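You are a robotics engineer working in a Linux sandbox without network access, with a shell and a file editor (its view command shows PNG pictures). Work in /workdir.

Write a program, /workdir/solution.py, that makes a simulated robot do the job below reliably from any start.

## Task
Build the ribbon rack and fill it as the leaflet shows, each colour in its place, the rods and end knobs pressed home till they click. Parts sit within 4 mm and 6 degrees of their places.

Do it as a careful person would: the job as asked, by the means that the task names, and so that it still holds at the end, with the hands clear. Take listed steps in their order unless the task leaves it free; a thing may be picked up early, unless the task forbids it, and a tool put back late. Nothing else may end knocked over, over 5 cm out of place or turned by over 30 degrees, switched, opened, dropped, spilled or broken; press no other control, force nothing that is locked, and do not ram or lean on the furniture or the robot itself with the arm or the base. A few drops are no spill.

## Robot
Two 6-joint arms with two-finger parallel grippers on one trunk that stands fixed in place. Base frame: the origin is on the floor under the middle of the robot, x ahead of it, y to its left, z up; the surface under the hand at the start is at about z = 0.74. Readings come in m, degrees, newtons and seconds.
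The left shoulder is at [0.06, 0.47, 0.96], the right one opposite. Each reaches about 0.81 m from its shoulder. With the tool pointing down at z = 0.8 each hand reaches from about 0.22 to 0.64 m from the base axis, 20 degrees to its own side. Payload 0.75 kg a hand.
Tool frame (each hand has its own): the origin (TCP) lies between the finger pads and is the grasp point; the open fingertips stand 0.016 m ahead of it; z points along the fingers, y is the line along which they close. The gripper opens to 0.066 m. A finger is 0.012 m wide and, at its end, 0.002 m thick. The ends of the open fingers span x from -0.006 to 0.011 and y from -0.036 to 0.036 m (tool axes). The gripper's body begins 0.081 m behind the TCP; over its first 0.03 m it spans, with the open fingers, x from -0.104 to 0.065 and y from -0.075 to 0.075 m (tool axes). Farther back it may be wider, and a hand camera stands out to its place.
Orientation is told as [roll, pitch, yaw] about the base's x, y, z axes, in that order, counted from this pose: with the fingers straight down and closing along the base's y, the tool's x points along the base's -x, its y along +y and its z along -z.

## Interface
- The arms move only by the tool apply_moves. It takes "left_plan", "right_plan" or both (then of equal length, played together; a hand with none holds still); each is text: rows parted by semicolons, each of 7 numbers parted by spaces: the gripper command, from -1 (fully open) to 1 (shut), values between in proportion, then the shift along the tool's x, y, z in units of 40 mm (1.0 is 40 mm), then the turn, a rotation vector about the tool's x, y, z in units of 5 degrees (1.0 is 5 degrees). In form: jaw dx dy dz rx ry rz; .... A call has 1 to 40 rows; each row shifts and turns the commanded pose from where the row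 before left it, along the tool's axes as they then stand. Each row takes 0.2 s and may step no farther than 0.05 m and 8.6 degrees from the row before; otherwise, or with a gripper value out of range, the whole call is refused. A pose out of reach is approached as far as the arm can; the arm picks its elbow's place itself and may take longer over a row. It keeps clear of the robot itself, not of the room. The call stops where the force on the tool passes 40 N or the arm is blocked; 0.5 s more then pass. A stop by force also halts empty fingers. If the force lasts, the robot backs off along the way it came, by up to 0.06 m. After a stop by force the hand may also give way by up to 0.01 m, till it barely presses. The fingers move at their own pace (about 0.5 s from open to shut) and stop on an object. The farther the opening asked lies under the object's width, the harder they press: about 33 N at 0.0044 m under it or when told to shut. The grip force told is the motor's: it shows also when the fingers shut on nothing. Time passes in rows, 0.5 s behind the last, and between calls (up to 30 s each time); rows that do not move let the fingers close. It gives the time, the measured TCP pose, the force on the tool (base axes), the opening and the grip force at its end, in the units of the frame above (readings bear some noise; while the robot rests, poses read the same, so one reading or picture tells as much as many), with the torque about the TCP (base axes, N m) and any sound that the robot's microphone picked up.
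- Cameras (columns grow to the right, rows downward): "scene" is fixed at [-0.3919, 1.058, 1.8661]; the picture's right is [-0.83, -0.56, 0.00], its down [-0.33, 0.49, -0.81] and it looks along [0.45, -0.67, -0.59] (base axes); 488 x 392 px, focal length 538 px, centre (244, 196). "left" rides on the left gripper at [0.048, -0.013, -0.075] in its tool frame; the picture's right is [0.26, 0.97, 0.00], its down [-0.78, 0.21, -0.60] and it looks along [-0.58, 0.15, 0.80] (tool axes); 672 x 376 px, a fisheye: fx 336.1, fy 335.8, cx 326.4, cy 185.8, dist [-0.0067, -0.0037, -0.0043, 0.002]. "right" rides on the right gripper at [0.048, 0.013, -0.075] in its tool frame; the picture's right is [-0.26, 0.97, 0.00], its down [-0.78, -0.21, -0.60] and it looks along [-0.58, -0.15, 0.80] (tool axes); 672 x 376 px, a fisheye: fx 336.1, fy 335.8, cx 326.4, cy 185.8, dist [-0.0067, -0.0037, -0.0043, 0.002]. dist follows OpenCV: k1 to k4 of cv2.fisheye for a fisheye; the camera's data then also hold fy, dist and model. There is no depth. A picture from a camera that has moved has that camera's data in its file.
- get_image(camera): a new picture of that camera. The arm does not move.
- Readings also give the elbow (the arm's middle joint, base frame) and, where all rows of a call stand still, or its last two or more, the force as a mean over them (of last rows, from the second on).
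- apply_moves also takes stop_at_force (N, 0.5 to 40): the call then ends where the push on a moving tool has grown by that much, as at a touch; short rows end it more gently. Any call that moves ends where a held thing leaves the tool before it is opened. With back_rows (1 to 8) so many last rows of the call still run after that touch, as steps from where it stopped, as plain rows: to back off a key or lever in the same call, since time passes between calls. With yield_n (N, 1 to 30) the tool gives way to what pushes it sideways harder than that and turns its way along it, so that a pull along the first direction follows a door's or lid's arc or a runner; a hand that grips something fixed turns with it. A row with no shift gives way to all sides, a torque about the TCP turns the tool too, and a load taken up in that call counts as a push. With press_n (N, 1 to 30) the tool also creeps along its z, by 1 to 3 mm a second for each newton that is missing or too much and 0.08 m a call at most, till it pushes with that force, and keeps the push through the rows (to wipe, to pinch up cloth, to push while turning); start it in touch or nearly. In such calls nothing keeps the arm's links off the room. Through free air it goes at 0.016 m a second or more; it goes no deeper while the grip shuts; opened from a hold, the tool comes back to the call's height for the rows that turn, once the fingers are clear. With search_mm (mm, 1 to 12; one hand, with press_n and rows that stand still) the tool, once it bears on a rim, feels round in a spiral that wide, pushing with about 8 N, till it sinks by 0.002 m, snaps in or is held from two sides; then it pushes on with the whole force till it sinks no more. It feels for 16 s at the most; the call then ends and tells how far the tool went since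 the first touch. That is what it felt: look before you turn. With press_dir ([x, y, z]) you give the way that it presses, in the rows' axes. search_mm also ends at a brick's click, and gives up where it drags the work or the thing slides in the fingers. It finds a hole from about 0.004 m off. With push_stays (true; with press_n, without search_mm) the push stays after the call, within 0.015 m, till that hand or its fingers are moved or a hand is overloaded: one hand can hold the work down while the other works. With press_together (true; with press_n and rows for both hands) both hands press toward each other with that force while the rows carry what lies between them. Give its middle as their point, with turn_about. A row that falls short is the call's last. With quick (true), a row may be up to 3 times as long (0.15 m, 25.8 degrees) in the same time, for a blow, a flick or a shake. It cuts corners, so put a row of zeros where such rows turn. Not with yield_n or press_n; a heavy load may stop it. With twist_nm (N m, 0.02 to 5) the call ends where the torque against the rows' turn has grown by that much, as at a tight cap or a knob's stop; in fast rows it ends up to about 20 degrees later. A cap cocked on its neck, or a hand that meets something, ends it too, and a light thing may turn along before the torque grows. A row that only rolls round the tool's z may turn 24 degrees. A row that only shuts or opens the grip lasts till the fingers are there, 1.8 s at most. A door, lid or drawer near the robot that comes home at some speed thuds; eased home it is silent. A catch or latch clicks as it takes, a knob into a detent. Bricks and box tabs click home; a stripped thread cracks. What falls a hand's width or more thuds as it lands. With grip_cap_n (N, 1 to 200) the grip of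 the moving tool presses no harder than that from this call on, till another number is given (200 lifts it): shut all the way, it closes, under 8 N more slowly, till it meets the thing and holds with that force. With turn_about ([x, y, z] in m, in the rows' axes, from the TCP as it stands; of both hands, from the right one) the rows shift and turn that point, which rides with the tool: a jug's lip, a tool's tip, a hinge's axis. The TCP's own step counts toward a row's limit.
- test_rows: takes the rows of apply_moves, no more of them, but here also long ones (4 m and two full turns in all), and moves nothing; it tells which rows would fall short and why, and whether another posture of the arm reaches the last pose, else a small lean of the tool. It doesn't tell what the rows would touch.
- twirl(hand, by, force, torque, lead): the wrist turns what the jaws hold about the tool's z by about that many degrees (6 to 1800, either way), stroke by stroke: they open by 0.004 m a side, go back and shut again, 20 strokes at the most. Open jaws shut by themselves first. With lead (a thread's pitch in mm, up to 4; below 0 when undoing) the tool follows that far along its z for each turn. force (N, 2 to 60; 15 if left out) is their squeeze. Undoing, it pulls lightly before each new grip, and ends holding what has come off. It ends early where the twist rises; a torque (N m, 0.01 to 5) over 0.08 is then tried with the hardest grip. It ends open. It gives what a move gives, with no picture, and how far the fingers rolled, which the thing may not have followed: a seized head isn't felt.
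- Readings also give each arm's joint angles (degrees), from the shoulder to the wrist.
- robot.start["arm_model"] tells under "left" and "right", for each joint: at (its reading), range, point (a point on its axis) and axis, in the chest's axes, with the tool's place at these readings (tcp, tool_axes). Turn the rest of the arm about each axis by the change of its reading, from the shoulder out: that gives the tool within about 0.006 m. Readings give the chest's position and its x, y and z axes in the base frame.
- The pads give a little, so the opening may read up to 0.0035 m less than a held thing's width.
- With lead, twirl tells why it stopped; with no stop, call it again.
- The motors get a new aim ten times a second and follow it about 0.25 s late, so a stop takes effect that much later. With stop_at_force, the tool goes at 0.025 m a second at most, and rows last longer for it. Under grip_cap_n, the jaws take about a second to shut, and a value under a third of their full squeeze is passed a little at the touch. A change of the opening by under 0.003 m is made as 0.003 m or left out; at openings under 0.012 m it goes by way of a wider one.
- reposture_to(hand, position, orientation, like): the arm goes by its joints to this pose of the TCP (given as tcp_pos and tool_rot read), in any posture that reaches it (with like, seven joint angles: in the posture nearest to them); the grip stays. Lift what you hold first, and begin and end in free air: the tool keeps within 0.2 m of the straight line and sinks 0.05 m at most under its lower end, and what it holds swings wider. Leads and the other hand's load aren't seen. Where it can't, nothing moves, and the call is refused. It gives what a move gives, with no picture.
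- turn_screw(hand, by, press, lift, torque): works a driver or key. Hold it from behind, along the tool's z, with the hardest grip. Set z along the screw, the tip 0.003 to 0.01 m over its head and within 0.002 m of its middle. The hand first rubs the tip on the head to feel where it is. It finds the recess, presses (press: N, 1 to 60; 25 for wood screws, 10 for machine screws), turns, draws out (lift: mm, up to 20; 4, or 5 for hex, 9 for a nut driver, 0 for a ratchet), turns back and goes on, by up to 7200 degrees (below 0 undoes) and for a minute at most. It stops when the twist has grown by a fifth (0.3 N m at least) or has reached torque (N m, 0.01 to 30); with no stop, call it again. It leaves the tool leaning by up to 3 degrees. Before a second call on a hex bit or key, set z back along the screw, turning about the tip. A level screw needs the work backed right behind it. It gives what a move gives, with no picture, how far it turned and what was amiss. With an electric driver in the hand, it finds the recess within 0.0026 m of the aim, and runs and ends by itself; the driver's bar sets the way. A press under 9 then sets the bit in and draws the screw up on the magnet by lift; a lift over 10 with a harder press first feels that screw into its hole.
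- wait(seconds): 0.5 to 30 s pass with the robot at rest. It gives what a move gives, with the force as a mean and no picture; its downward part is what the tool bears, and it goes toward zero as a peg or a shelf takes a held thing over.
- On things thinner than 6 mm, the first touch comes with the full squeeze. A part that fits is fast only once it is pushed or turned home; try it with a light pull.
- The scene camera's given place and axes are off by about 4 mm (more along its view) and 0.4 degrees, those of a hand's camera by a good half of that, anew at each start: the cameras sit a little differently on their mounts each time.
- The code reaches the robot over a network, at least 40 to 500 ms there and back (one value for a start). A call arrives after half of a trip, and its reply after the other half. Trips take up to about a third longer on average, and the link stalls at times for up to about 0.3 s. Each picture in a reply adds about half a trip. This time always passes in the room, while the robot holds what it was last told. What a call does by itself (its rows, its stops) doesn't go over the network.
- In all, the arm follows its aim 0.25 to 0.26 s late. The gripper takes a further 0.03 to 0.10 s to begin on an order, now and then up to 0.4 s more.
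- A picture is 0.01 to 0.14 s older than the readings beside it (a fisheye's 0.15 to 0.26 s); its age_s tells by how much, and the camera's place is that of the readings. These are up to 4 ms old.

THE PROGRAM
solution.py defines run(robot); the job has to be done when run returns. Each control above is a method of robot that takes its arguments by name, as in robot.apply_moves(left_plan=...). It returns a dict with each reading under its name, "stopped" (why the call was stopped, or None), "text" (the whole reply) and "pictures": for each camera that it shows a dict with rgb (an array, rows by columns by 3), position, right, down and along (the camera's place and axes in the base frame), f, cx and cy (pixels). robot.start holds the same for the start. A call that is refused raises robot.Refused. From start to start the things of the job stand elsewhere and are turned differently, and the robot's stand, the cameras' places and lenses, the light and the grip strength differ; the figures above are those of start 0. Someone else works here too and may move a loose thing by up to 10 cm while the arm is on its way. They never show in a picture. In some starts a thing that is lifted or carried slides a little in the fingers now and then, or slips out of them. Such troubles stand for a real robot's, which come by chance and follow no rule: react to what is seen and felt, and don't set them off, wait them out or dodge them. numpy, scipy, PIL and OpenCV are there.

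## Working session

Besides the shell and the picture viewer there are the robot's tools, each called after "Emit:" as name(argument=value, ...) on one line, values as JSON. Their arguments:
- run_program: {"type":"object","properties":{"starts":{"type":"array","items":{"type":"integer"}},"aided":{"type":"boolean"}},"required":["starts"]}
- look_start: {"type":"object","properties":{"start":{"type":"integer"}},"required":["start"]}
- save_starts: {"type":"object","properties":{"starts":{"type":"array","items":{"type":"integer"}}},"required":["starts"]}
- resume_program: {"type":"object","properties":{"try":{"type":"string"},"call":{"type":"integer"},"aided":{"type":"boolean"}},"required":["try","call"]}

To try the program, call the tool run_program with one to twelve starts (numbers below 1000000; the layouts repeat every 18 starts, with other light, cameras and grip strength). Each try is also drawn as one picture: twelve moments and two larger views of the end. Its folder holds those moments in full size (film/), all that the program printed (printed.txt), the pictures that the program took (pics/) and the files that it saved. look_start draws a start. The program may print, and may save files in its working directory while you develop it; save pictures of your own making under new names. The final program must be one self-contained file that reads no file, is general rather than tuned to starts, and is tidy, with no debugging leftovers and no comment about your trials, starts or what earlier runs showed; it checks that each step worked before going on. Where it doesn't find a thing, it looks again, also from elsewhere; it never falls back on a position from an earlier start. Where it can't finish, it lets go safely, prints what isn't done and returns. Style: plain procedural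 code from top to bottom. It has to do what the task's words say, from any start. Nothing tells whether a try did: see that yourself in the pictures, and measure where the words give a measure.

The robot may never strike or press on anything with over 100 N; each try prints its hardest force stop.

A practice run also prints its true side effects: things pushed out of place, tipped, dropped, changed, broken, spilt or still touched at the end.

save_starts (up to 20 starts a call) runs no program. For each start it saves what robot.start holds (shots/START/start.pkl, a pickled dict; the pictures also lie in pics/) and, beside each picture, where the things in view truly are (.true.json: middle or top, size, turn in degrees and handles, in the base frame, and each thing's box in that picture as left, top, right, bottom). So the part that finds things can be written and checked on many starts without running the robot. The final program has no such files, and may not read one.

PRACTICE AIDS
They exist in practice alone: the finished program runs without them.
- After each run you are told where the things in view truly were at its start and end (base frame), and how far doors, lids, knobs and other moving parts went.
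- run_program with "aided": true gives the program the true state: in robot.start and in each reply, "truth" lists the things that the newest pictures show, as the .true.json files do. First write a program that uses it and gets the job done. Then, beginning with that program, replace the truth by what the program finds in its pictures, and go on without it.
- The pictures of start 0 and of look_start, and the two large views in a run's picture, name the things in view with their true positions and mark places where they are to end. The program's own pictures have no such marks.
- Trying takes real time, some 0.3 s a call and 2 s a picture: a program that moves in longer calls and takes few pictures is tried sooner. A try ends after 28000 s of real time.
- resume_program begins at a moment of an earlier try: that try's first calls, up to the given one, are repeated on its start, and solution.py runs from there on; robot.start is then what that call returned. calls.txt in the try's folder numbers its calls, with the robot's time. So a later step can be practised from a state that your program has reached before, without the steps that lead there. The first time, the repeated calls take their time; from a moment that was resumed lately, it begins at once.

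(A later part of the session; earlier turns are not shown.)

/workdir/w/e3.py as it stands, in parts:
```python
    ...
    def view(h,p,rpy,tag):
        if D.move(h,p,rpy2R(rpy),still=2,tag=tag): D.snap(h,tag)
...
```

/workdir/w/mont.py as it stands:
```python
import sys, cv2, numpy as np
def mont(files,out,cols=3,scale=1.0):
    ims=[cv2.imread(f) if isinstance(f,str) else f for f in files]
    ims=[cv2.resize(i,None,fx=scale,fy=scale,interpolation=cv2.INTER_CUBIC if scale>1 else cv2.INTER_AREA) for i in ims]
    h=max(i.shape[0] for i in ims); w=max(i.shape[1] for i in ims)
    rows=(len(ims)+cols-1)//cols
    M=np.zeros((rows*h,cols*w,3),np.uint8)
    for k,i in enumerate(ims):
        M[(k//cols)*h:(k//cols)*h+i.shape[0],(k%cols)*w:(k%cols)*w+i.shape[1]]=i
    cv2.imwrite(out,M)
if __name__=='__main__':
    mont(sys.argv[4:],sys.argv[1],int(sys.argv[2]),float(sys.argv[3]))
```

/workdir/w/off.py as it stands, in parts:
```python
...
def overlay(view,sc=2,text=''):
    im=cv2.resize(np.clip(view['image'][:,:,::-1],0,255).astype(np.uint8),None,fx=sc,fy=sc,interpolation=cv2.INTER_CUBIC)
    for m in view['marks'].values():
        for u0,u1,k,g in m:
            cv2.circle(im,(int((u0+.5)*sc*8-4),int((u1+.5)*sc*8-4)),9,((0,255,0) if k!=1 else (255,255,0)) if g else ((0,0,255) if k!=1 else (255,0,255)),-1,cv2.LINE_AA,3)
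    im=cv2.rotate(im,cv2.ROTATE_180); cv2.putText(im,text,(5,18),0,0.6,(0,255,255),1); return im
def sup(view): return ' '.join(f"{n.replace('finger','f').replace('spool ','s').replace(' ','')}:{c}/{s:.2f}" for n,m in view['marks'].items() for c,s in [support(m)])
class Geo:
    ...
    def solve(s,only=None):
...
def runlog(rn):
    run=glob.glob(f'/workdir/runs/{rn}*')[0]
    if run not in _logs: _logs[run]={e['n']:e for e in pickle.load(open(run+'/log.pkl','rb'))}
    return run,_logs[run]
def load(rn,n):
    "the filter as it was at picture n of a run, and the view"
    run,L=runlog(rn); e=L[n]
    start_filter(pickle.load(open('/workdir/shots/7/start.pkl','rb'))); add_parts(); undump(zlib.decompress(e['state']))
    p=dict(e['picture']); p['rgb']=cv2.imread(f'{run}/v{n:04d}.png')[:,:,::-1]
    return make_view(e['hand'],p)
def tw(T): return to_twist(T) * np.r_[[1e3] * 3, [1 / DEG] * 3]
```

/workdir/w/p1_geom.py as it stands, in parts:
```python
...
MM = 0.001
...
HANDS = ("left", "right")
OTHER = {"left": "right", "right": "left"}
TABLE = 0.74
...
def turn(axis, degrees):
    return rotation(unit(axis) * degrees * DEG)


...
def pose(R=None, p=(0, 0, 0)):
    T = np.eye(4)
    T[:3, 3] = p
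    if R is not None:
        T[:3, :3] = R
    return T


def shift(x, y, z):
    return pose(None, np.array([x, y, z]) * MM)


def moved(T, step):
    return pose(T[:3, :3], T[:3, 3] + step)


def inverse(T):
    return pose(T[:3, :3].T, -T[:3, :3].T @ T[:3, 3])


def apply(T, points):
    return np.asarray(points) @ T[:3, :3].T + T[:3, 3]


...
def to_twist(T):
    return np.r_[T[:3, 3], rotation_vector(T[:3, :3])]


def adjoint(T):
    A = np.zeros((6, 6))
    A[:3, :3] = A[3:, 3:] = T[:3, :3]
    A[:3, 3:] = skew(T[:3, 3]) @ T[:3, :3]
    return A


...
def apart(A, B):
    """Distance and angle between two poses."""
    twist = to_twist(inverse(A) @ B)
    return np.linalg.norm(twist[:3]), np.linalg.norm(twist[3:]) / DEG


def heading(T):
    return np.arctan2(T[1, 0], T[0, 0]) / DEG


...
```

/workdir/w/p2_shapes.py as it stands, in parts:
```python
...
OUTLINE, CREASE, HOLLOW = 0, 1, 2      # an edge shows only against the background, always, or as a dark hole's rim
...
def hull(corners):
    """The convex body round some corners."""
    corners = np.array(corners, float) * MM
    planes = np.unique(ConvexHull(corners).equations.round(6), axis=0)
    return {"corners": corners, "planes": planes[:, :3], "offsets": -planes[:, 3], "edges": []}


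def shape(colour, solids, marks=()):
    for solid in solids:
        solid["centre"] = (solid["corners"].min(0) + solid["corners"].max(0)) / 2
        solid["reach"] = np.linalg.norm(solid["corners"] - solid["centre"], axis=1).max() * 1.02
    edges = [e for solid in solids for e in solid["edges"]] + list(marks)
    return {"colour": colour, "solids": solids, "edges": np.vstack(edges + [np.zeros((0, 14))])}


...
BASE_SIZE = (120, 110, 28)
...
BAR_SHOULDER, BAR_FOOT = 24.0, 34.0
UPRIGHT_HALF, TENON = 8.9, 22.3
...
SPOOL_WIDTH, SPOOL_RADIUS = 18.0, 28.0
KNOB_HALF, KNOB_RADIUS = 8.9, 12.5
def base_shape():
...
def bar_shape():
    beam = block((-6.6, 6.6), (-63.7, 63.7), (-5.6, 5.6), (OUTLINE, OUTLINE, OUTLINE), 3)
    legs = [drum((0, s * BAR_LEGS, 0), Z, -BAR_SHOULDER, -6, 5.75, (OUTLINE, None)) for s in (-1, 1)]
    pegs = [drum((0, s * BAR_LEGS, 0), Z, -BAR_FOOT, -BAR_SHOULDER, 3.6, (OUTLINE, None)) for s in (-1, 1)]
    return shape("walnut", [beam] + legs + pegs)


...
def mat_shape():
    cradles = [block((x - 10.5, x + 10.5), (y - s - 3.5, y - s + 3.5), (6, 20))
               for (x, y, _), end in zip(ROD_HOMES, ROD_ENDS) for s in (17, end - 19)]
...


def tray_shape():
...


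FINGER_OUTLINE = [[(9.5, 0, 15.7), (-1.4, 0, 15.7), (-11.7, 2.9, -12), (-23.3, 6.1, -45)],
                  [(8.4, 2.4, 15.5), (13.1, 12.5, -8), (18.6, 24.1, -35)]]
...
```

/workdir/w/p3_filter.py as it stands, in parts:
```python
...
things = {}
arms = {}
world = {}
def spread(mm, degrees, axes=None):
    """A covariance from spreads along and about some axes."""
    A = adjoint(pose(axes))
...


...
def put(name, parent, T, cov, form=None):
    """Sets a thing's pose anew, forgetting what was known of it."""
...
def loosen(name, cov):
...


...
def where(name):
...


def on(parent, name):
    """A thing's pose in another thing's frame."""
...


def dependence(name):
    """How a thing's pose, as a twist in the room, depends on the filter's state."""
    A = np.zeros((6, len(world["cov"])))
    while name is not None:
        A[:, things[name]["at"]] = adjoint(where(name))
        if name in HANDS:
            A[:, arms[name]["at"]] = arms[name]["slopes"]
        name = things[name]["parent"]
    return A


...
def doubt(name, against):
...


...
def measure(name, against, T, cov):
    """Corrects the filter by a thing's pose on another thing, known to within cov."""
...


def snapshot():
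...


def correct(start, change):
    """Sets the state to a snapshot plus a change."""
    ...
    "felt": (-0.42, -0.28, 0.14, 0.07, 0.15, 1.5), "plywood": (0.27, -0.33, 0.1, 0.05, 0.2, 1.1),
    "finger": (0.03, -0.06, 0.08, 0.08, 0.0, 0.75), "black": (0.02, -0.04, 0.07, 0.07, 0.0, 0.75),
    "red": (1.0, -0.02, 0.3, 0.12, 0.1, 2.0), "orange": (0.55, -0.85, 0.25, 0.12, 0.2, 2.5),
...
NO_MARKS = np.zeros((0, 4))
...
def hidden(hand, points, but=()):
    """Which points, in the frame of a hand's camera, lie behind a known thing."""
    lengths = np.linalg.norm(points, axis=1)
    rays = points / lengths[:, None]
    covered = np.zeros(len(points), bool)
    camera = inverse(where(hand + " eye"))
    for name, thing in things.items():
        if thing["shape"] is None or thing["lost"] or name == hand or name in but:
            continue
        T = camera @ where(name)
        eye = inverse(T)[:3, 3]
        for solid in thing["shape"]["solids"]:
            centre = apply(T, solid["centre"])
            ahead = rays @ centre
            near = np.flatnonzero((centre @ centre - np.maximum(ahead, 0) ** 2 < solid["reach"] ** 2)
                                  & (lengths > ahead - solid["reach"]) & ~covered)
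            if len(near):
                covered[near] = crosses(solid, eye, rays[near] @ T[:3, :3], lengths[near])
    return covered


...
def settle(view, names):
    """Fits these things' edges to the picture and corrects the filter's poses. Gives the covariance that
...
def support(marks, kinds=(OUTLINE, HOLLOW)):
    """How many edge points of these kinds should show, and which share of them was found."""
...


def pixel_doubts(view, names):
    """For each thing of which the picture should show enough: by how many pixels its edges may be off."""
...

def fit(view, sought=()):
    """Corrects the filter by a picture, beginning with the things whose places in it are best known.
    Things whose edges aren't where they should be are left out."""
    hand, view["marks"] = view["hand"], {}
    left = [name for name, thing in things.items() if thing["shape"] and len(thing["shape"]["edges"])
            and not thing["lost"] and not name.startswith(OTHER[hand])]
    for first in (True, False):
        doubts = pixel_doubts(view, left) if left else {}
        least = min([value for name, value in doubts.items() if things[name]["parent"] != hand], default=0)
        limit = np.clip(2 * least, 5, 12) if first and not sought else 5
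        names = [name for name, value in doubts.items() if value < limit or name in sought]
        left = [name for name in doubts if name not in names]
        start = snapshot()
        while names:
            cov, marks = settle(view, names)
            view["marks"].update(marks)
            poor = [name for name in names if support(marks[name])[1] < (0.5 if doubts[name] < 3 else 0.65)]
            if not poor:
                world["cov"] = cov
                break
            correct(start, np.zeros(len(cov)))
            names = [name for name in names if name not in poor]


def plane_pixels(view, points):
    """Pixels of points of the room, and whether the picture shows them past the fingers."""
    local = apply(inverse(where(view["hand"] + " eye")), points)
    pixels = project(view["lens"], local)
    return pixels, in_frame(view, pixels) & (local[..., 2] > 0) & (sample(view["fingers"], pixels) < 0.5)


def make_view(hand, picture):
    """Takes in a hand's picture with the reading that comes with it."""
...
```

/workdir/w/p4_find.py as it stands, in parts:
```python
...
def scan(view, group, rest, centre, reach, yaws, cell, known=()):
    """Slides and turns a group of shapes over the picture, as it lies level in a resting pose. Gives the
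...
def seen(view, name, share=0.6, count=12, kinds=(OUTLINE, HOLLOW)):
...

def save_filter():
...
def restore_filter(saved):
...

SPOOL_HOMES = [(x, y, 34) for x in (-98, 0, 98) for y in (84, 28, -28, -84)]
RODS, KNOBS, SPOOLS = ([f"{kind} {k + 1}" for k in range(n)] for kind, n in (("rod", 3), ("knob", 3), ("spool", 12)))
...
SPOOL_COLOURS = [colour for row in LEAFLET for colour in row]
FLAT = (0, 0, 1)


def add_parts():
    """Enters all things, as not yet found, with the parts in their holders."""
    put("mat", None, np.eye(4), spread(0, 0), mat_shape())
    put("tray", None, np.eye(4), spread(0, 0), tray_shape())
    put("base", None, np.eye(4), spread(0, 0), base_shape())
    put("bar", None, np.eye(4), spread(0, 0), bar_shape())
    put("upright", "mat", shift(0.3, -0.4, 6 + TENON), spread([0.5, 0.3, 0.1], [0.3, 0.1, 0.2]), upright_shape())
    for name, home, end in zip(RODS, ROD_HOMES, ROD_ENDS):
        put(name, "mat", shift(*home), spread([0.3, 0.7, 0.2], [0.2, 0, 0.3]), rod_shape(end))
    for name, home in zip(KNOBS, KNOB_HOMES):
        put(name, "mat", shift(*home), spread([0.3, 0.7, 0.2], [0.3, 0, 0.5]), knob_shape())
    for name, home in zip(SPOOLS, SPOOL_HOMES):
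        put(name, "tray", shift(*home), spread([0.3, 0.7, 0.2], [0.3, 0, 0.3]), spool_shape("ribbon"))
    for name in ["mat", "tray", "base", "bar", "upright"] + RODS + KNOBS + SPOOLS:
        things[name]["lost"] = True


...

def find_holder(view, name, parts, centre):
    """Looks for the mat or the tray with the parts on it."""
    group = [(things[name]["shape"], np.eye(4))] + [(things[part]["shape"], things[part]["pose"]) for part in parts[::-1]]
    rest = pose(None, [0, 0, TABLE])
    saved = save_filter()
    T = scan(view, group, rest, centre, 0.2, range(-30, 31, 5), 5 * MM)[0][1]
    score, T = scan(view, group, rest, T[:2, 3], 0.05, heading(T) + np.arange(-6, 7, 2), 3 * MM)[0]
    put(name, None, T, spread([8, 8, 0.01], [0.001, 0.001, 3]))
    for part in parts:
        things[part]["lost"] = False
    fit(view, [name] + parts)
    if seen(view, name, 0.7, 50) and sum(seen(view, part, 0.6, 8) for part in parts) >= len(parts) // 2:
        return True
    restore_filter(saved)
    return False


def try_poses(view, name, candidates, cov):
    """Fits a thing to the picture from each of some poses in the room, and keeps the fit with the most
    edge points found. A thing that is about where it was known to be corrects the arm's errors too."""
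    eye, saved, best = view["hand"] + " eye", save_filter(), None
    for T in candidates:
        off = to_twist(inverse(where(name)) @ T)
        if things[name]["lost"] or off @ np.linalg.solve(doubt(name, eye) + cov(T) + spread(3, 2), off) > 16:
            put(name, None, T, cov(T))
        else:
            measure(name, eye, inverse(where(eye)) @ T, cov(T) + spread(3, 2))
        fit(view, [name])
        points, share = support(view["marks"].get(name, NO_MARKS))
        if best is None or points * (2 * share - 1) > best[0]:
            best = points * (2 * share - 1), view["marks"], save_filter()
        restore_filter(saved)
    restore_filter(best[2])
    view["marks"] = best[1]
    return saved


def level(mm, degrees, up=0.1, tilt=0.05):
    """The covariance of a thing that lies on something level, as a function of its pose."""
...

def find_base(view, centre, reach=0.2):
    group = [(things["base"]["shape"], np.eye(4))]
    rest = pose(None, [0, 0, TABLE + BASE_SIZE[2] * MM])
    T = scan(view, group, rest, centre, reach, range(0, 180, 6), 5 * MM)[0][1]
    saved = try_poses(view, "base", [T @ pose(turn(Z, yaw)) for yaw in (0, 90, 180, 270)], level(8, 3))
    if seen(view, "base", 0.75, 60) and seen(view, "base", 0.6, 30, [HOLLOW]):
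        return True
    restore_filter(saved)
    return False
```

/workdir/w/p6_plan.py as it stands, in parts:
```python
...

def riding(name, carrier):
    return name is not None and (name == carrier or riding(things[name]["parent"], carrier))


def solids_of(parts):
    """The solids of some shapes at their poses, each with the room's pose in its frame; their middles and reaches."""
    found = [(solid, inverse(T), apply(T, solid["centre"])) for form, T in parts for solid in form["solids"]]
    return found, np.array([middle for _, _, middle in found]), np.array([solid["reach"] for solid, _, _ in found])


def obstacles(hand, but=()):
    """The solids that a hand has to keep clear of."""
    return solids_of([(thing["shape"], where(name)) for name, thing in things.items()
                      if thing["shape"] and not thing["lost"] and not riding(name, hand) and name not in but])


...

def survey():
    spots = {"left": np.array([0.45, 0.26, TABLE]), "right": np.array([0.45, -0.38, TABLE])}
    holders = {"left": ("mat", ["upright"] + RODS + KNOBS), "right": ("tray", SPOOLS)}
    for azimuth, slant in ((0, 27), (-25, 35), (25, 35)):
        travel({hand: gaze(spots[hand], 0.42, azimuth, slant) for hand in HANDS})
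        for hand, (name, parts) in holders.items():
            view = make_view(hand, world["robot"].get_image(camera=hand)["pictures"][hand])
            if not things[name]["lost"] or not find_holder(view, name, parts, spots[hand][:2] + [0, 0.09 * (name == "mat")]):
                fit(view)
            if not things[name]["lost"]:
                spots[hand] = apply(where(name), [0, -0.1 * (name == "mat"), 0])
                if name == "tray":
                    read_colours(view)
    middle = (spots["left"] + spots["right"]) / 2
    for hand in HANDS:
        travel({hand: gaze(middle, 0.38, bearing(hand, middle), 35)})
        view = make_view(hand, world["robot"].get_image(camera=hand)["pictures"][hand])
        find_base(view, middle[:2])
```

View /workdir/w/a.png

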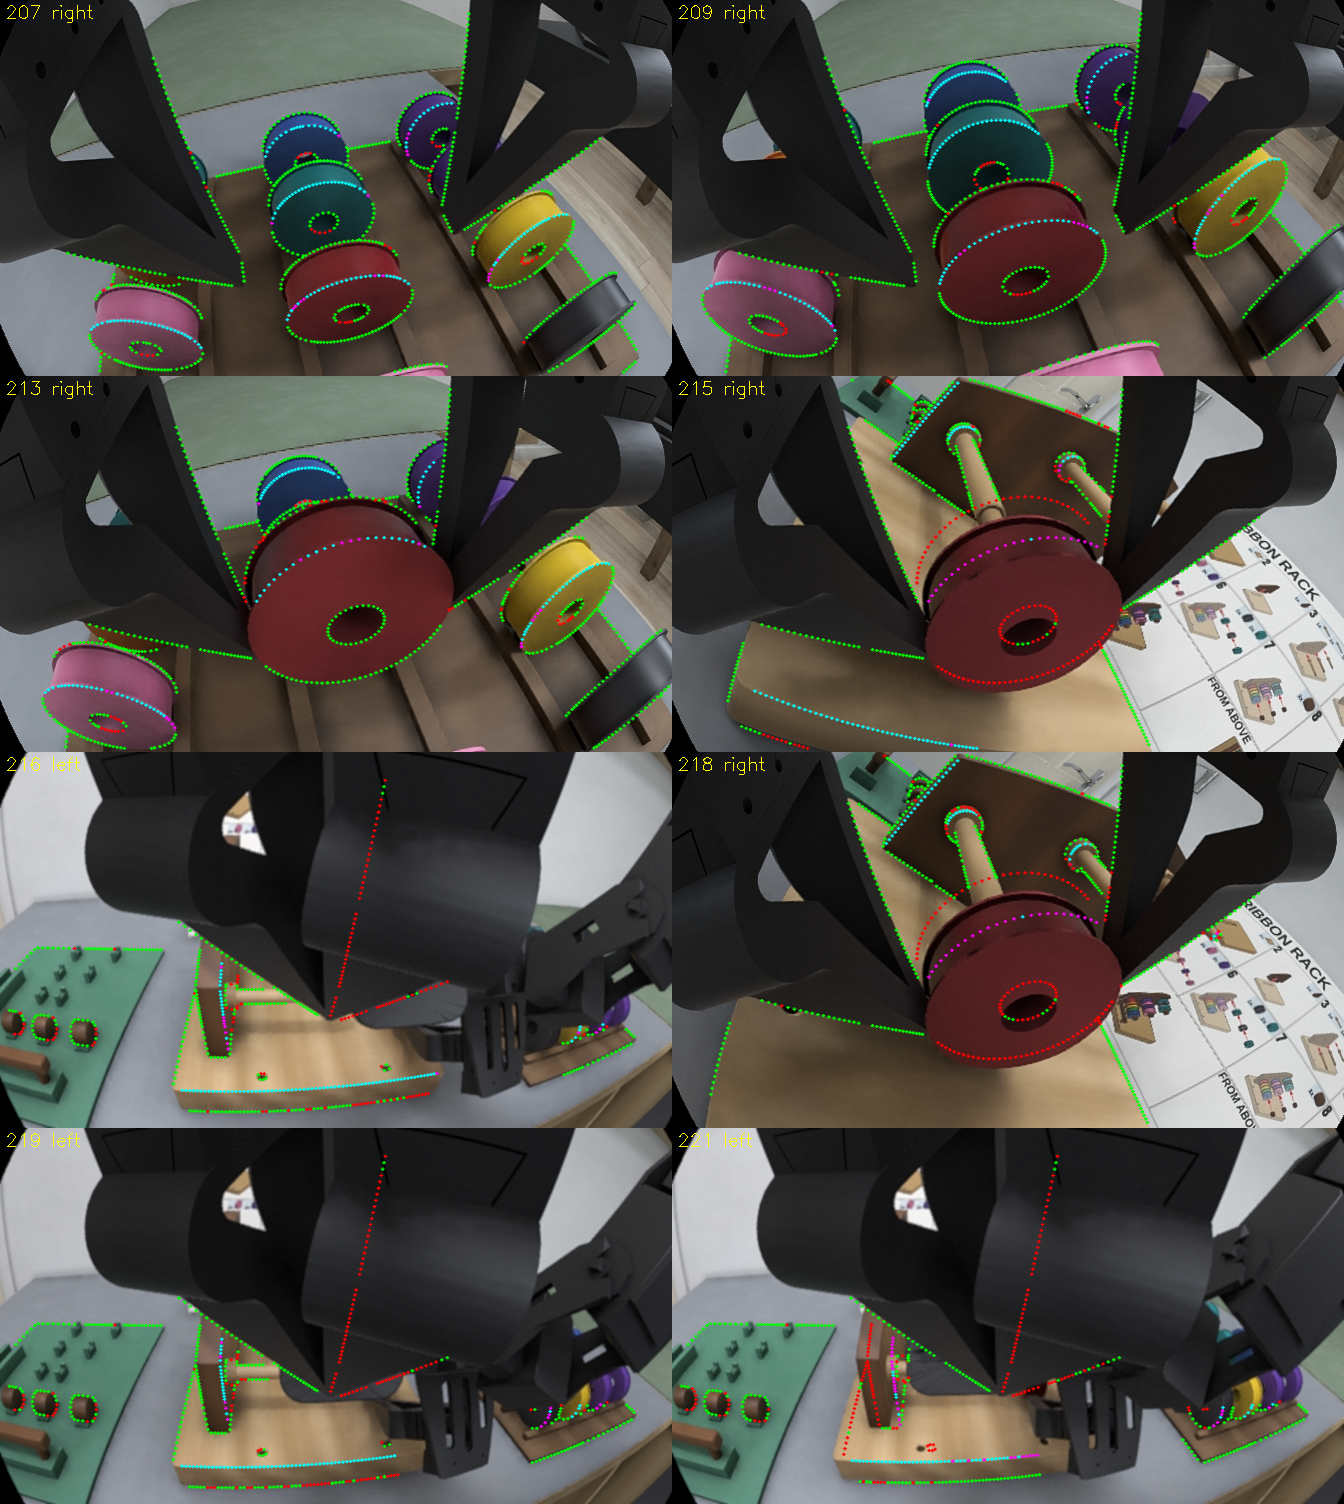

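```bash
cd /workdir/w; python3 - <<'E'
s=open('p3_filter.py').read()
s=s.replace('''def dependence(name):''','''def riding(name, carrier):
    return name is not None and (name == carrier or riding(things[name]["parent"], carrier))


def root(name):
    """The thing, on the table or in a hand, on which a thing rides."""
    parent = things[name]["parent"]
    return name if parent is None or parent in HANDS else root(parent)


def dependence(name):''')
a=s.index('def fit(view'); b=s.index('def plane_pixels')
s=s[:a]+'''def fit(view, sought=()):
    """Corrects the filter by a picture, beginning with the sought things and those whose places in it are best
    known. Things whose edges aren't where they should be are left out."""
    hand, view["marks"] = view["hand"], {}
    unseen = (OTHER[hand], hand) if arms[hand]["gap"] < 8 * MM else OTHER[hand]
    left = [name for name, thing in things.items() if thing["shape"] and len(thing["shape"]["edges"])
            and not thing["lost"] and not name.startswith(unseen)]
    for first in (True, False):
        doubts = pixel_doubts(view, left) if left else {}
        least = min([value for name, value in doubts.items() if things[name]["parent"] != hand], default=0)
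        limit = np.clip(2 * least, 5, 12) if first and not sought else 5
        names = [name for name, value in doubts.items() if value < limit or any(riding(name, one) for one in sought)]
        left = [name for name in doubts if name not in names]
        start = snapshot()
        while names:
            cov, marks = settle(view, names)
            view["marks"].update(marks)
            poor = [name for name in names if support(marks[name])[1] < (0.5 if doubts[name] < 3 else 0.65)]
            if not poor:
                world["cov"] = cov
                break
            correct(start, np.zeros(len(cov)))
            names = [name for name in names if name not in poor]


'''+s[b:]
open('p3_filter.py','w').write(s)
s=open('p6_plan.py').read()
s=s.replace('''def riding(name, carrier):
    return name is not None and (name == carrier or riding(things[name]["parent"], carrier))


''','')
open('p6_plan.py','w').write(s)
s=open('p4_find.py').read()
s=s.replace('''SPOOL_HOMES = ''','''def freedom(name):
    """The frame, given in a thing's own, in whose xy plane it may slide: that of the pads, or the level."""
    if things[name]["parent"] in HANDS:
        return inverse(things[name]["pose"]) @ pose(turn(X, 90), [0.0025, 0, 0.008])
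    return pose(where(name)[:3, :3].T)


def unsettle(name, mm, degrees):
    """Allows for a thing having slid."""
    A, tilt = adjoint(freedom(name)), degrees / 4 * (things[name]["parent"] in HANDS)
    loosen(name, A @ spread([mm, mm, 0], [tilt, tilt, degrees]) @ A.T)


def agreement(marks, name):
    """For a thing and all that rides on it: edge points found less those missed, and the share found."""
    points, share = support(np.vstack([NO_MARKS] + [rows for other, rows in marks.items() if riding(other, name)]))
    return points * (2 * share - 1), share if points >= 12 else 1


def second_guess(view, name, before, sought):
    """Tries whether a thing fits the picture better a little way off, starting from the filter as it was
    before the picture. Gives the filter from which the better fit starts."""
    first, first_marks = save_filter(), view["marks"]
    family = [other for other in first_marks if riding(other, name)]
    mm, degrees = (6, 12) if things[name]["parent"] in HANDS else (12, 4 if name in HOLDERS else 12)
    steps = [(x, y, 0) for x in (0, -1, 1) for y in (0, -1, 1)] + [(0, 0, -1), (0, 0, 1)]
    best = -np.inf, None
    for x, y, z in steps:
        restore_filter(before)
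        F = freedom(name)
        things[name]["pose"] = things[name]["pose"] @ F @ shift(x * mm, y * mm, 0) @ pose(turn(Z, z * degrees)) @ inverse(F)
        unsettle(name, mm * 0.6, degrees * 0.6)
        score, share = agreement(settle(view, family)[1], name)
        if score > best[0]:
            best = score, things[name]["pose"]
        if share > 0.87 and score > 30:
            break
    restore_filter(before)
    things[name]["pose"] = best[1]
    unsettle(name, mm * 0.6, degrees * 0.6)
    guess = save_filter()
    fit(view, sought)
    if agreement(view["marks"], name)[0] > max(0, agreement(first_marks, name)[0]) * 1.1 + 8:
        return guess
    restore_filter(first)
    view["marks"] = first_marks
    return before


def follow(view, names):
    """Corrects the filter by a picture, minding that these things may have slid."""
    sought = list(dict.fromkeys(root(name) for name in names if not things[name]["lost"]))
    before = save_filter()
    fit(view, sought)
    for name in sought:
        if agreement(view["marks"], name)[1] < 0.8:
            before = second_guess(view, name, before, sought)


HOLDERS = ("mat", "tray", "base")
SPOOL_HOMES = ''')
open('p4_find.py','w').write(s)
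s=open('p5_move.py').read()
s=s.replace('''    view = make_view(hand, world["robot"].get_image(camera=hand)["pictures"][hand])
    fit(view, sought)
    return view''','''    view = make_view(hand, world["robot"].get_image(camera=hand)["pictures"][hand])
    follow(view, sought)
    return view''')
open('p5_move.py','w').write(s)
E
cat > t7.py <<'E'
from off import *
ims=[]
for n,names in ((215,['spool 6','base']),(218,['spool 6','base']),(221,['base']),(222,['spool 6','base'])):
    v=load('017',n); b={k:things[k]['pose'] for k in names}
    if 'spool 6' in names: unsettle('spool 6',1.5,1.5)
    t=time.time(); follow(v,names); print(n,'%.2fs'%(time.time()-t),sup(v))
    for k in names: print('   ',k,tw(inverse(b[k])@things[k]['pose']), tw(things[k]['pose']@inverse(b[k])) if 'sp' in k else '')
    ims.append(overlay(v,1,str(n)))
mont(ims,'a.png',2,1)
E
python3 t7.py
```

```text
215 0.15s rightf-1:66/0.86 rightf1:69/1.00 mat:11/0.82 base:92/0.87 upright:75/0.88 rod1:63/0.94 rod2:35/0.83 knob1:9/0.89 knob2:7/0.86 s6:112/0.92
    spool 6 [ 4.2  -0.11 -3.51 -1.18 -0.01 -1.04] [ 1.1  -0.01  5.37 -0.05  1.55 -0.23]
    base [ 0.26 -0.08  0.    0.   -0.01  0.15] 
218 0.27s rightf-1:66/0.82 rightf1:69/0.97 mat:10/0.90 base:68/0.99 upright:73/0.97 rod1:63/0.81 rod2:30/0.90 rod3:5/0.40 knob1:9/0.89 knob2:8/1.00 s6:112/0.93
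    spool 6 [ 4.22 -0.09 -3.53 -1.21 -0.01 -1.04] [ 1.09 -0.    5.4  -0.05  1.58 -0.25]
    base [ 0.07 -0.    0.   -0.   -0.    0.01] 
221 1.30s mat:35/0.97 tray:37/1.00 base:87/0.82 upright:39/1.00 rod1:18/0.83 knob1:11/0.27 knob2:20/0.70 knob3:20/0.85 s1:15/0.67 s2:6/1.00 s3:4/0.75
    base [ 4.41  9.6   0.   -0.   -0.01 -0.56] 
222 0.55s rightf-1:66/0.89 rightf1:69/0.96 mat:7/1.00 base:74/0.99 upright:69/0.97 rod1:64/0.81 rod2:31/0.87 rod3:7/0.71 knob1:12/1.00 knob2:9/0.89 knob3:8/1.00 s6:112/0.96
    spool 6 [ 4.29 -0.03 -3.6  -1.11 -0.01 -0.89] [ 1.07  0.    5.5  -0.06  1.39 -0.28]
    base [-0.77  6.6   0.01 -0.    0.   -0.45] 
```

View /workdir/w/a.png

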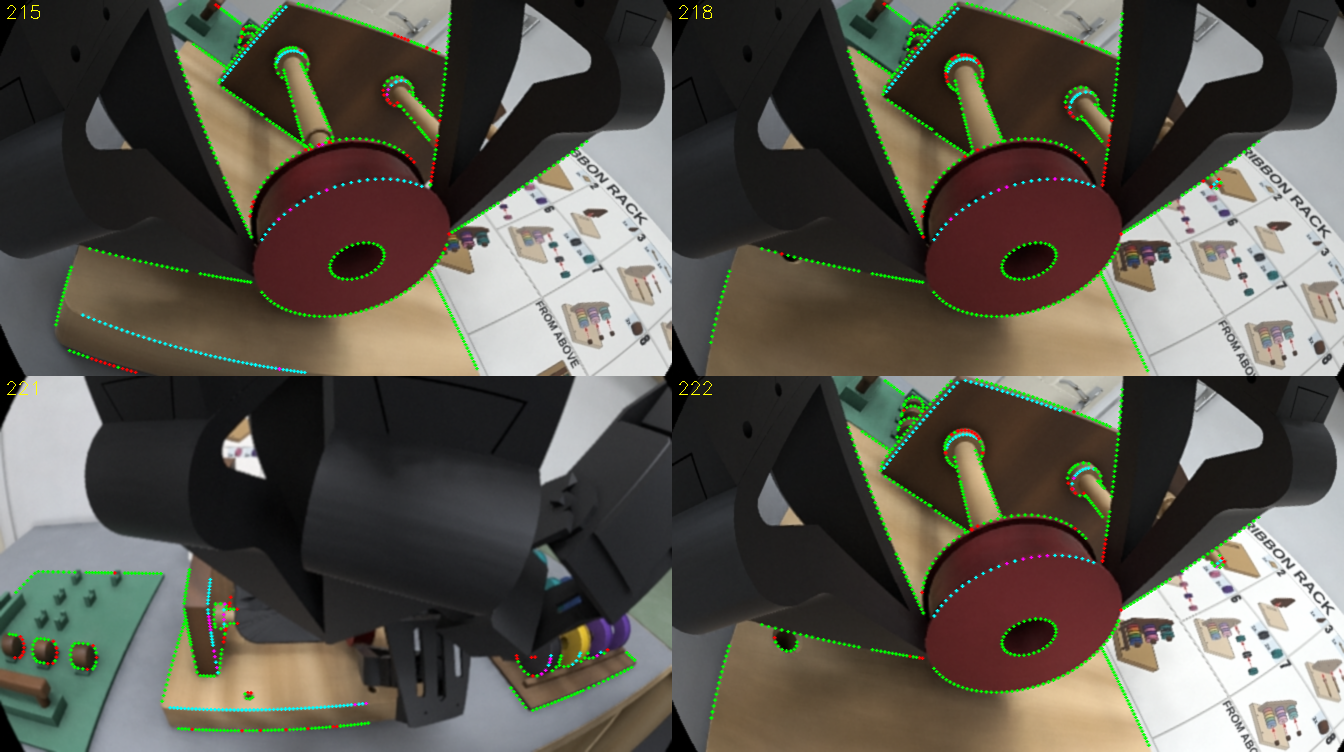

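```bash
cd /workdir/w; cat > t8.py <<'E'
import pickle,cv2,numpy as np,json
from mont import mont
ims=[]
for s in (0,1,5,7,13,14,16,17):
    st=pickle.load(open(f'/workdir/shots/{s}/start.pkl','rb')); p=st['pictures']['scene']
    xs=np.arange(0.9,0.15,-0.002); ys=np.arange(0.55,-0.6,-0.002)
    G=np.stack(np.broadcast_arrays(xs[:,None],ys[None],0.74),-1)-p['position']
    d=G@p['along']; u=G@p['right']/d*p['f']+p['cx']; v=G@p['down']/d*p['f']+p['cy']
    im=cv2.remap(p['rgb'][:,:,::-1].copy(),u.astype('f4'),v.astype('f4'),cv2.INTER_CUBIC)
    for x in np.arange(0.2,0.9,0.1):
        r=int((0.9-x)/0.002); im[r,::4]=(0,255,255); cv2.putText(im,'%.1f'%x,(2,r),0,0.4,(0,255,255))
    for y in np.arange(-0.4,0.5,0.2):
        c=int((0.55-y)/0.002); im[::4,c]=(0,255,255); cv2.putText(im,'%.1f'%y,(c,12),0,0.4,(0,255,255))
    cv2.putText(im,str(s),(40,30),0,0.8,(0,0,255),2); ims.append(im)
mont(ims,'a.png',2,1)
E
python3 t8.py
```

```text
(no output)
```

View /workdir/w/a.png

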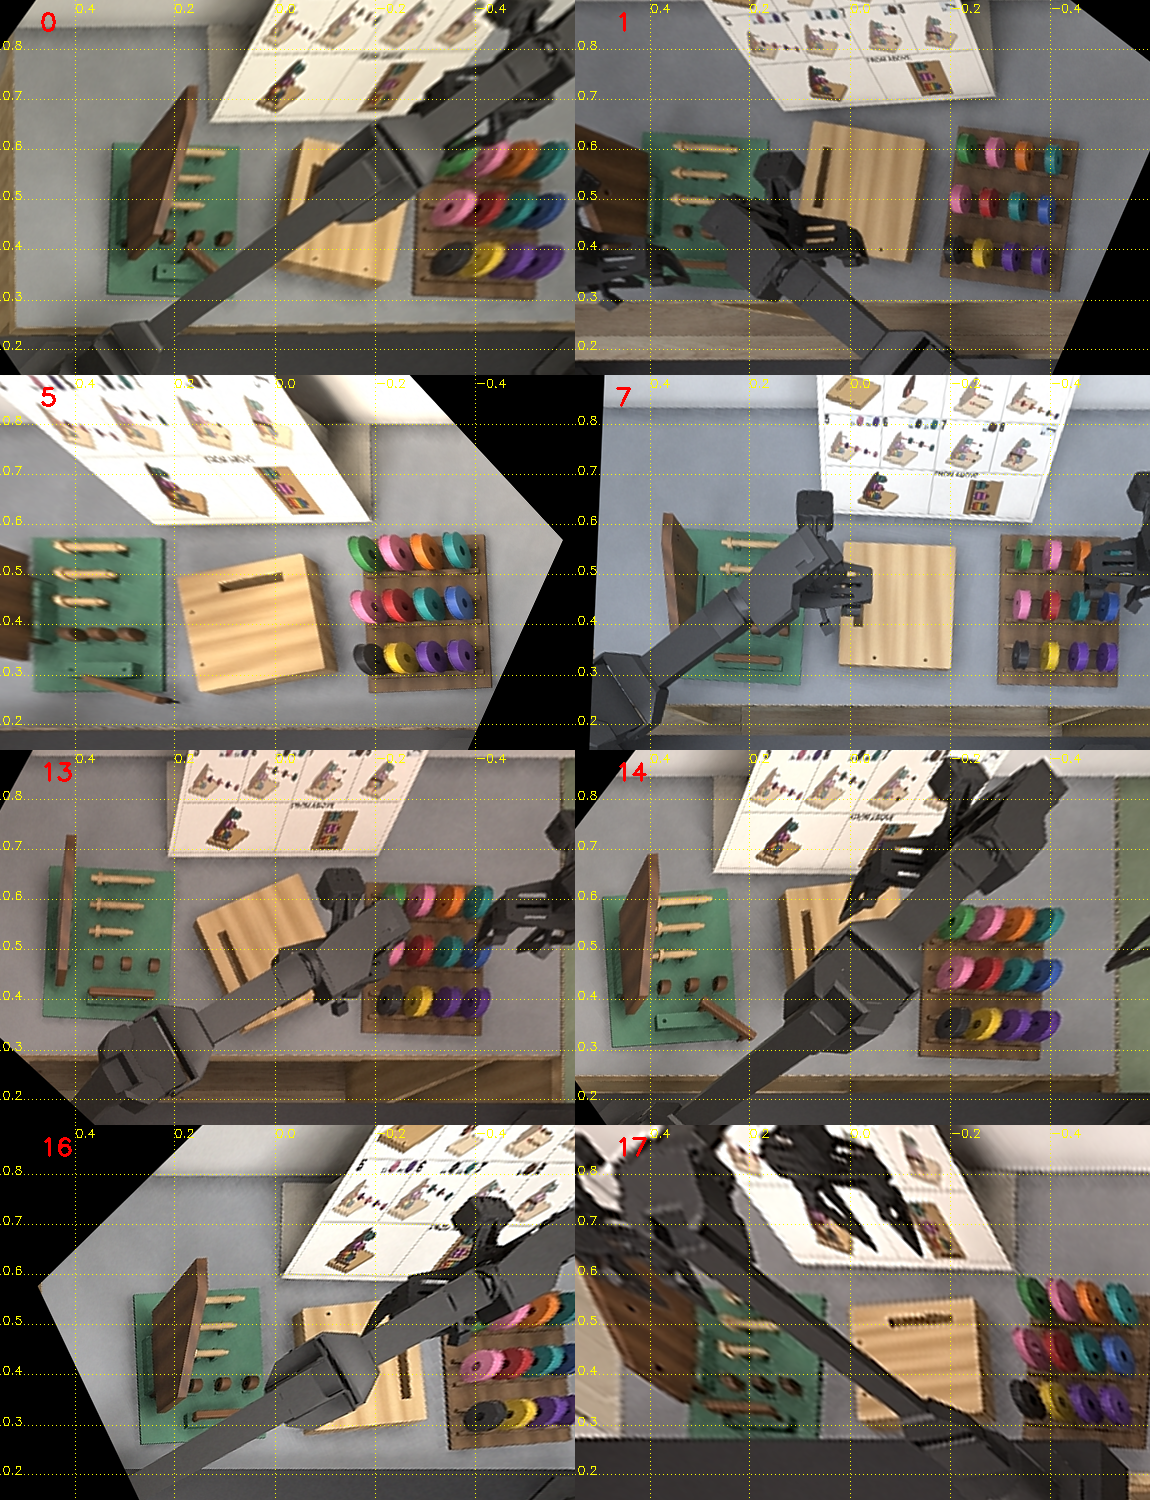

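```bash
cd /workdir/w; cp -r /workdir/w /tmp/w_backup_ctx3; python3 - <<'E'
import re
s=open('p3_filter.py').read()
s=s.replace('''def dependence(name):''','''def lost(name):
    return things[root(name)]["lost"]


def family(carrier):
    """A thing and all that rides on it."""
    return [name for name in things if riding(name, carrier)]


def dependence(name):''')
s=s.replace('''if thing["shape"] is None or thing["lost"] or name == hand''','''if thing["shape"] is None or lost(name) or name == hand''')
s=s.replace('''            and not thing["lost"] and not name.startswith(unseen)]''','''            and not lost(name) and not name.startswith(unseen)]''')
s=s.replace('''    "finger": (0.03,''','''    "paper": (0.0, 0.0, 0.1, 0.1, 1.1, 3.0), "finger": (0.03,''') if False else s
open('p3_filter.py','w').write(s)

s=open('p2_shapes.py').read()
s=s.replace('''FINGER_OUTLINE = ''','''def stand_shape():
    """The room that the leaflet's stand takes, from the middle between the mat and the tray."""
    return shape(None, [hull([(x, y, z) for x, z in ((165, 0), (400, 0), (400, 330), (350, 330)) for y in (-250, 250)])])


FINGER_OUTLINE = ''')
open('p2_shapes.py','w').write(s)

s=open('p4_find.py').read()
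s=s.replace("    family = [other for other in first_marks if riding(other, name)]","    shown = [other for other in first_marks if riding(other, name)]").replace("settle(view, family)","settle(view, shown)")
s=s.replace('''for name in names if not things[name]["lost"]))''','''for name in names if not lost(name)))''')
s=s.replace('''FLAT = (0, 0, 1)
''','')
s=s.replace('''    put("mat", None, np.eye(4), spread(0, 0), mat_shape())
    put("tray", None, np.eye(4), spread(0, 0), tray_shape())
    put("base", None, np.eye(4), spread(0, 0), base_shape())
    put("bar", None, np.eye(4), spread(0, 0), bar_shape())
''','''    for name, form in (("mat", mat_shape()), ("tray", tray_shape()), ("base", base_shape()), ("bar", bar_shape()),
                       ("stand", stand_shape())):
        put(name, None, np.eye(4), spread(0, 0), form)
        things[name]["lost"] = True
''')
s=s.replace('''    for name in ["mat", "tray", "base", "bar", "upright"] + RODS + KNOBS + SPOOLS:
        things[name]["lost"] = True
''','')
a=s.index('def find_holder'); b=s.index('def try_poses')
s=s[:a]+s[b:]
s=s.replace('''    for T in candidates:
        off = to_twist(inverse(where(name)) @ T)
        if things[name]["lost"] or off @ np.linalg.solve(doubt(name, eye) + cov(T) + spread(3, 2), off) > 16:
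            put(name, None, T, cov(T))
        else:
            measure(name, eye, inverse(where(eye)) @ T, cov(T) + spread(3, 2))
        fit(view, [name])
        points, share = support(view["marks"].get(name, NO_MARKS))
        if best is None or points * (2 * share - 1) > best[0]:
            best = points * (2 * share - 1), view["marks"], save_filter()
''','''    for T in candidates:
        off = to_twist(inverse(where(name)) @ T)
        if lost(name) or off @ np.linalg.solve(doubt(name, eye) + cov(T) + spread(3, 2), off) > 16:
            put(name, None, T, cov(T))
        else:
            measure(name, eye, inverse(where(eye)) @ T, cov(T) + spread(3, 2))
        fit(view, [name])
        score = agreement(view["marks"], name)[0]
        if best is None or score > best[0]:
            best = score, view["marks"], save_filter()
''')
a=s.index('def find_base')
s=s[:a]+'''def find_holder(view, name, centre, yaws):
    """Looks for the mat, the tray or the base, with the parts that are on it."""
    parts = sorted(family(name)[1:], key=lambda part: on(name, part)[2, 3])
    group = [(things[one]["shape"], on(name, one)) for one in [name] + parts]
    rest = pose(None, [0, 0, TABLE + BASE_SIZE[2] * MM * (name == "base")])
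    T = scan(view, group, rest, centre, 0.2, yaws, 5 * MM)[0][1]
    T = scan(view, group, rest, T[:2, 3], 0.05, heading(T) + np.arange(-6, 7, 2), 3 * MM)[0][1]
    bare = name == "base" and not parts
    saved = try_poses(view, name, [T @ pose(turn(Z, yaw)) for yaw in ((0, 90, 180, 270) if bare else (0,))], level(8, 3))
    shown = [part for part in parts if support(view["marks"].get(part, NO_MARKS))[0] >= 8]
    if (seen(view, name, 0.7, 50) and 2 * sum(seen(view, part, 0.6, 8) for part in shown) >= len(shown)
            and (not bare or seen(view, name, 0.6, 30, [HOLLOW]))):
        return True
    restore_filter(saved)
    return False


def rests(name):
    """The ways a part can lie on something level: its pose over that, and through how many degrees it may be turned."""
    if name == "bar":
        return [(shift(0, 0, BAR_FOOT), 180), (shift(0, 0, 6.6) @ pose(turn(Y, 90)), 360)]
    if name == "upright":
        return [(shift(0, 0, TENON), 360)] + [(shift(0, 0, UPRIGHT_HALF) @ pose(turn(X, a)), 360) for a in (90, -90)]
    if name in RODS:
        return [(shift(0, 0, 10.4) @ pose(turn(X, 3.5)), 360)]
    radius, half = (SPOOL_RADIUS, SPOOL_WIDTH / 2) if name in SPOOLS else (KNOB_RADIUS, KNOB_HALF)
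    flat = [(shift(0, 0, half) @ pose(turn(X, a)), 1) for a in ((90,) if name in SPOOLS else (90, -90))]
    return flat + [(shift(0, 0, radius), 180 if name in SPOOLS else 360)]


def ground(points):
    """The height of the table, or of the holder that lies on it, under the highest placed of some points."""
    height = TABLE
    for name in HOLDERS:
        plate = things[name]["shape"]["solids"][0]["corners"]
        local = apply(inverse(where(name)), points)
        if not lost(name) and ((local > plate.min(0)) & (local < plate.max(0)))[:, :2].all(1).any():
            height = max(height, apply(where(name), plate)[:, 2].max())
    return height


def find_loose(view, name, centre):
    """Looks for a part that lies about by itself."""
    things[name].update(parent=None, pose=where(name), lost=True)
    form, eye = things[name]["shape"], where(view["hand"] + " eye")[:3, 3]
    alike = [other for other, thing in things.items() if thing["shape"] and thing["shape"]["colour"] == form["colour"]
             and not lost(other) and other not in HOLDERS]
    candidates = []
    for rest, turns in rests(name):
        found = scan(view, [(form, np.eye(4))], moved(rest, Z * (TABLE + 4 * MM)), centre, 0.18, range(0, turns, 10),
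                     2 * MM, alike)
        kept = []
        for score, T in found:
            if len(kept) < 3 and score > 0.1 and all(apart(T, other)[0] > 0.012 or apart(T, other)[1] > 25 for other in kept):
                kept.append(T)
        for T in kept:
            rise = ground(T[None, :3, 3]) - TABLE - 4 * MM
            candidates.append(moved(T, (eye - T[:3, 3]) * rise / (eye[2] - T[2, 3])))
    if not candidates:
        return False
    saved = try_poses(view, name, candidates, level(4, 6, 3, 6))
    if seen(view, name, 0.7, 14):
        return True
    restore_filter(saved)
    return False
'''
open('p4_find.py','w').write(s)

s=open('p6_plan.py').read()
s=s.replace('''if thing["shape"] and not thing["lost"] and not riding(name, hand)''','''if thing["shape"] and not lost(name) and not riding(name, hand)''')
a=s.index('def survey():')
s=s[:a].rstrip()+'\n'
open('p6_plan.py','w').write(s)
E
cat > t9.py <<'E'
from off import *
import json
print([ (k,e['name'],e.get('hand')) for k,e in runlog('012')[1].items() if k<14])
for r in glob.glob('/workdir/runs/005*'): print(r, sorted(os.listdir(r))[:14])
E
python3 t9.py; cat /workdir/runs/012_start7/log.txt | head -14 | cut -c1-250
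```

```text
[(1, 'apply_moves', None), (2, 'get_image', 'left'), (3, 'get_image', 'right'), (4, 'apply_moves', None), (5, 'get_image', 'left'), (6, 'get_image', 'right'), (7, 'apply_moves', None), (8, 'get_image', 'left'), (9, 'get_image', 'right'), (10, 'apply_moves', None), (11, 'get_image', 'left'), (12, 'apply_moves', None), (13, 'get_image', 'right')]
/workdir/runs/005_start17 ['calls.txt', 'film', 'film.png', 'log.pkl', 'pics', 'printed.txt', 'solution.py']
/workdir/runs/005_start13 ['calls.txt', 'film', 'film.png', 'log.pkl', 'pics', 'printed.txt', 'solution.py']
/workdir/runs/005_start4 ['calls.txt', 'film', 'film.png', 'log.pkl', 'pics', 'printed.txt', 'solution.py']
/workdir/runs/005_start7 ['calls.txt', 'film', 'film.png', 'log.pkl', 'pics', 'printed.txt', 'solution.py']
/workdir/runs/005_start6 ['calls.txt', 'film', 'film.png', 'log.pkl', 'pics', 'printed.txt', 'solution.py']
/workdir/runs/005_start2 ['calls.txt', 'film', 'film.png', 'log.pkl', 'pics', 'printed.txt', 'solution.py']
  #1 l t2 n6 at [ 309.  260. 1038.] err [ 1.6  0.1 -0.7  0.1 -0.1  0.1] F [3.7, -3.4, 0.9] gap 65.9 g 0.0
  #1 r t2 n3 at [ 308. -380. 1038.] err [ 0.5  0.4 -1.3  0.   0.1 -0. ] F [3.9, 0.6, 1.0] gap 65.9 g 0.1
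  #2 l see mat:53/0.96 up:106/1.00 rod1:33/0.94 rod2:30/0.77 rod3:30/0.93 knob1:16/0.88 knob2:12/1.00 knob3:16/0.88
  #3 r see tray:134/0.94 s1:26/0.69 s2:26/1.00 s3:26/1.00 s4:34/0.94 s5:25/0.76 s6:25/1.00 s7:24/1.00 s8:17/0.82 s9:18/0.94 s10:18/1.00 s11:20/0.90 s12:26/0.77
  #4 l t5 n4 at [ 268.  291. 1017.] err [-0.4 -0.3  0.4  0.2  0.3 -0.2] F [4.3, -2.8, 2.8] gap 65.9 g 0.0
  #4 r t5 n4 at [ 274. -348. 1018.] err [-0.7 -0.3  1.6  0.2 -0.   0. ] F [3.8, 2.1, 3.0] gap 65.9 g 0.1
  #5 l see mat:103/0.78 up:99/0.99 rod1:43/0.81 rod2:38/0.74 rod3:37/0.73 knob1:16/0.94 knob2:18/0.78
  #6 r see tray:88/0.95 s1:30/0.90 s2:31/0.87 s3:37/0.89 s4:36/0.89 s5:15/1.00 s6:24/0.96 s7:29/0.83 s8:30/0.93 s9:10/1.00 s10:20/0.90 s11:24/0.88 s12:26/0.88
  #7 l t8 n7 at [ 268.  137. 1016.] err [-1.5 -0.3 -0.2 -0.   0.1 -0.4] F [-2.5, 5.8, -3.5] gap 65.9 g 0.1
  #7 r t8 n7 at [ 274. -500. 1017.] err [ 0.1  0.1  0.4 -0.1 -0.1 -0.4] F [3.5, -0.6, 1.7] gap 65.9 g 0.0
  #8 l see mat:35/0.97 up:98/0.99 rod1:37/0.89 rod2:37/0.89 rod3:34/0.85 knob1:18/0.94 knob2:16/1.00 knob3:16/0.75
  #9 r see tray:108/0.98 s1:13/0.77 s2:32/0.91 s3:31/0.97 s4:29/1.00 s5:27/1.00 s6:29/0.90 s7:23/1.00 s8:24/0.96 s9:26/0.92 s10:26/0.85 s11:20/0.95 s12:19/1.00
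  #10 l t13 n11 at [350.  30. 982.] err [ 0.3 -0.4 -2.  -0.2 -0.1  0.2] F [-4.7, 7.4, -2.7] gap 65.9 g 0.0
  #11 l see mat:37/0.92 tray:35/0.97 base:177/0.95 rod1:49/0.94 rod2:43/0.91 s5:21/0.86 s6:4/1.00 s9:30/0.97 s10:21/0.90 s11:18/0.89 s12:18/0.78
```

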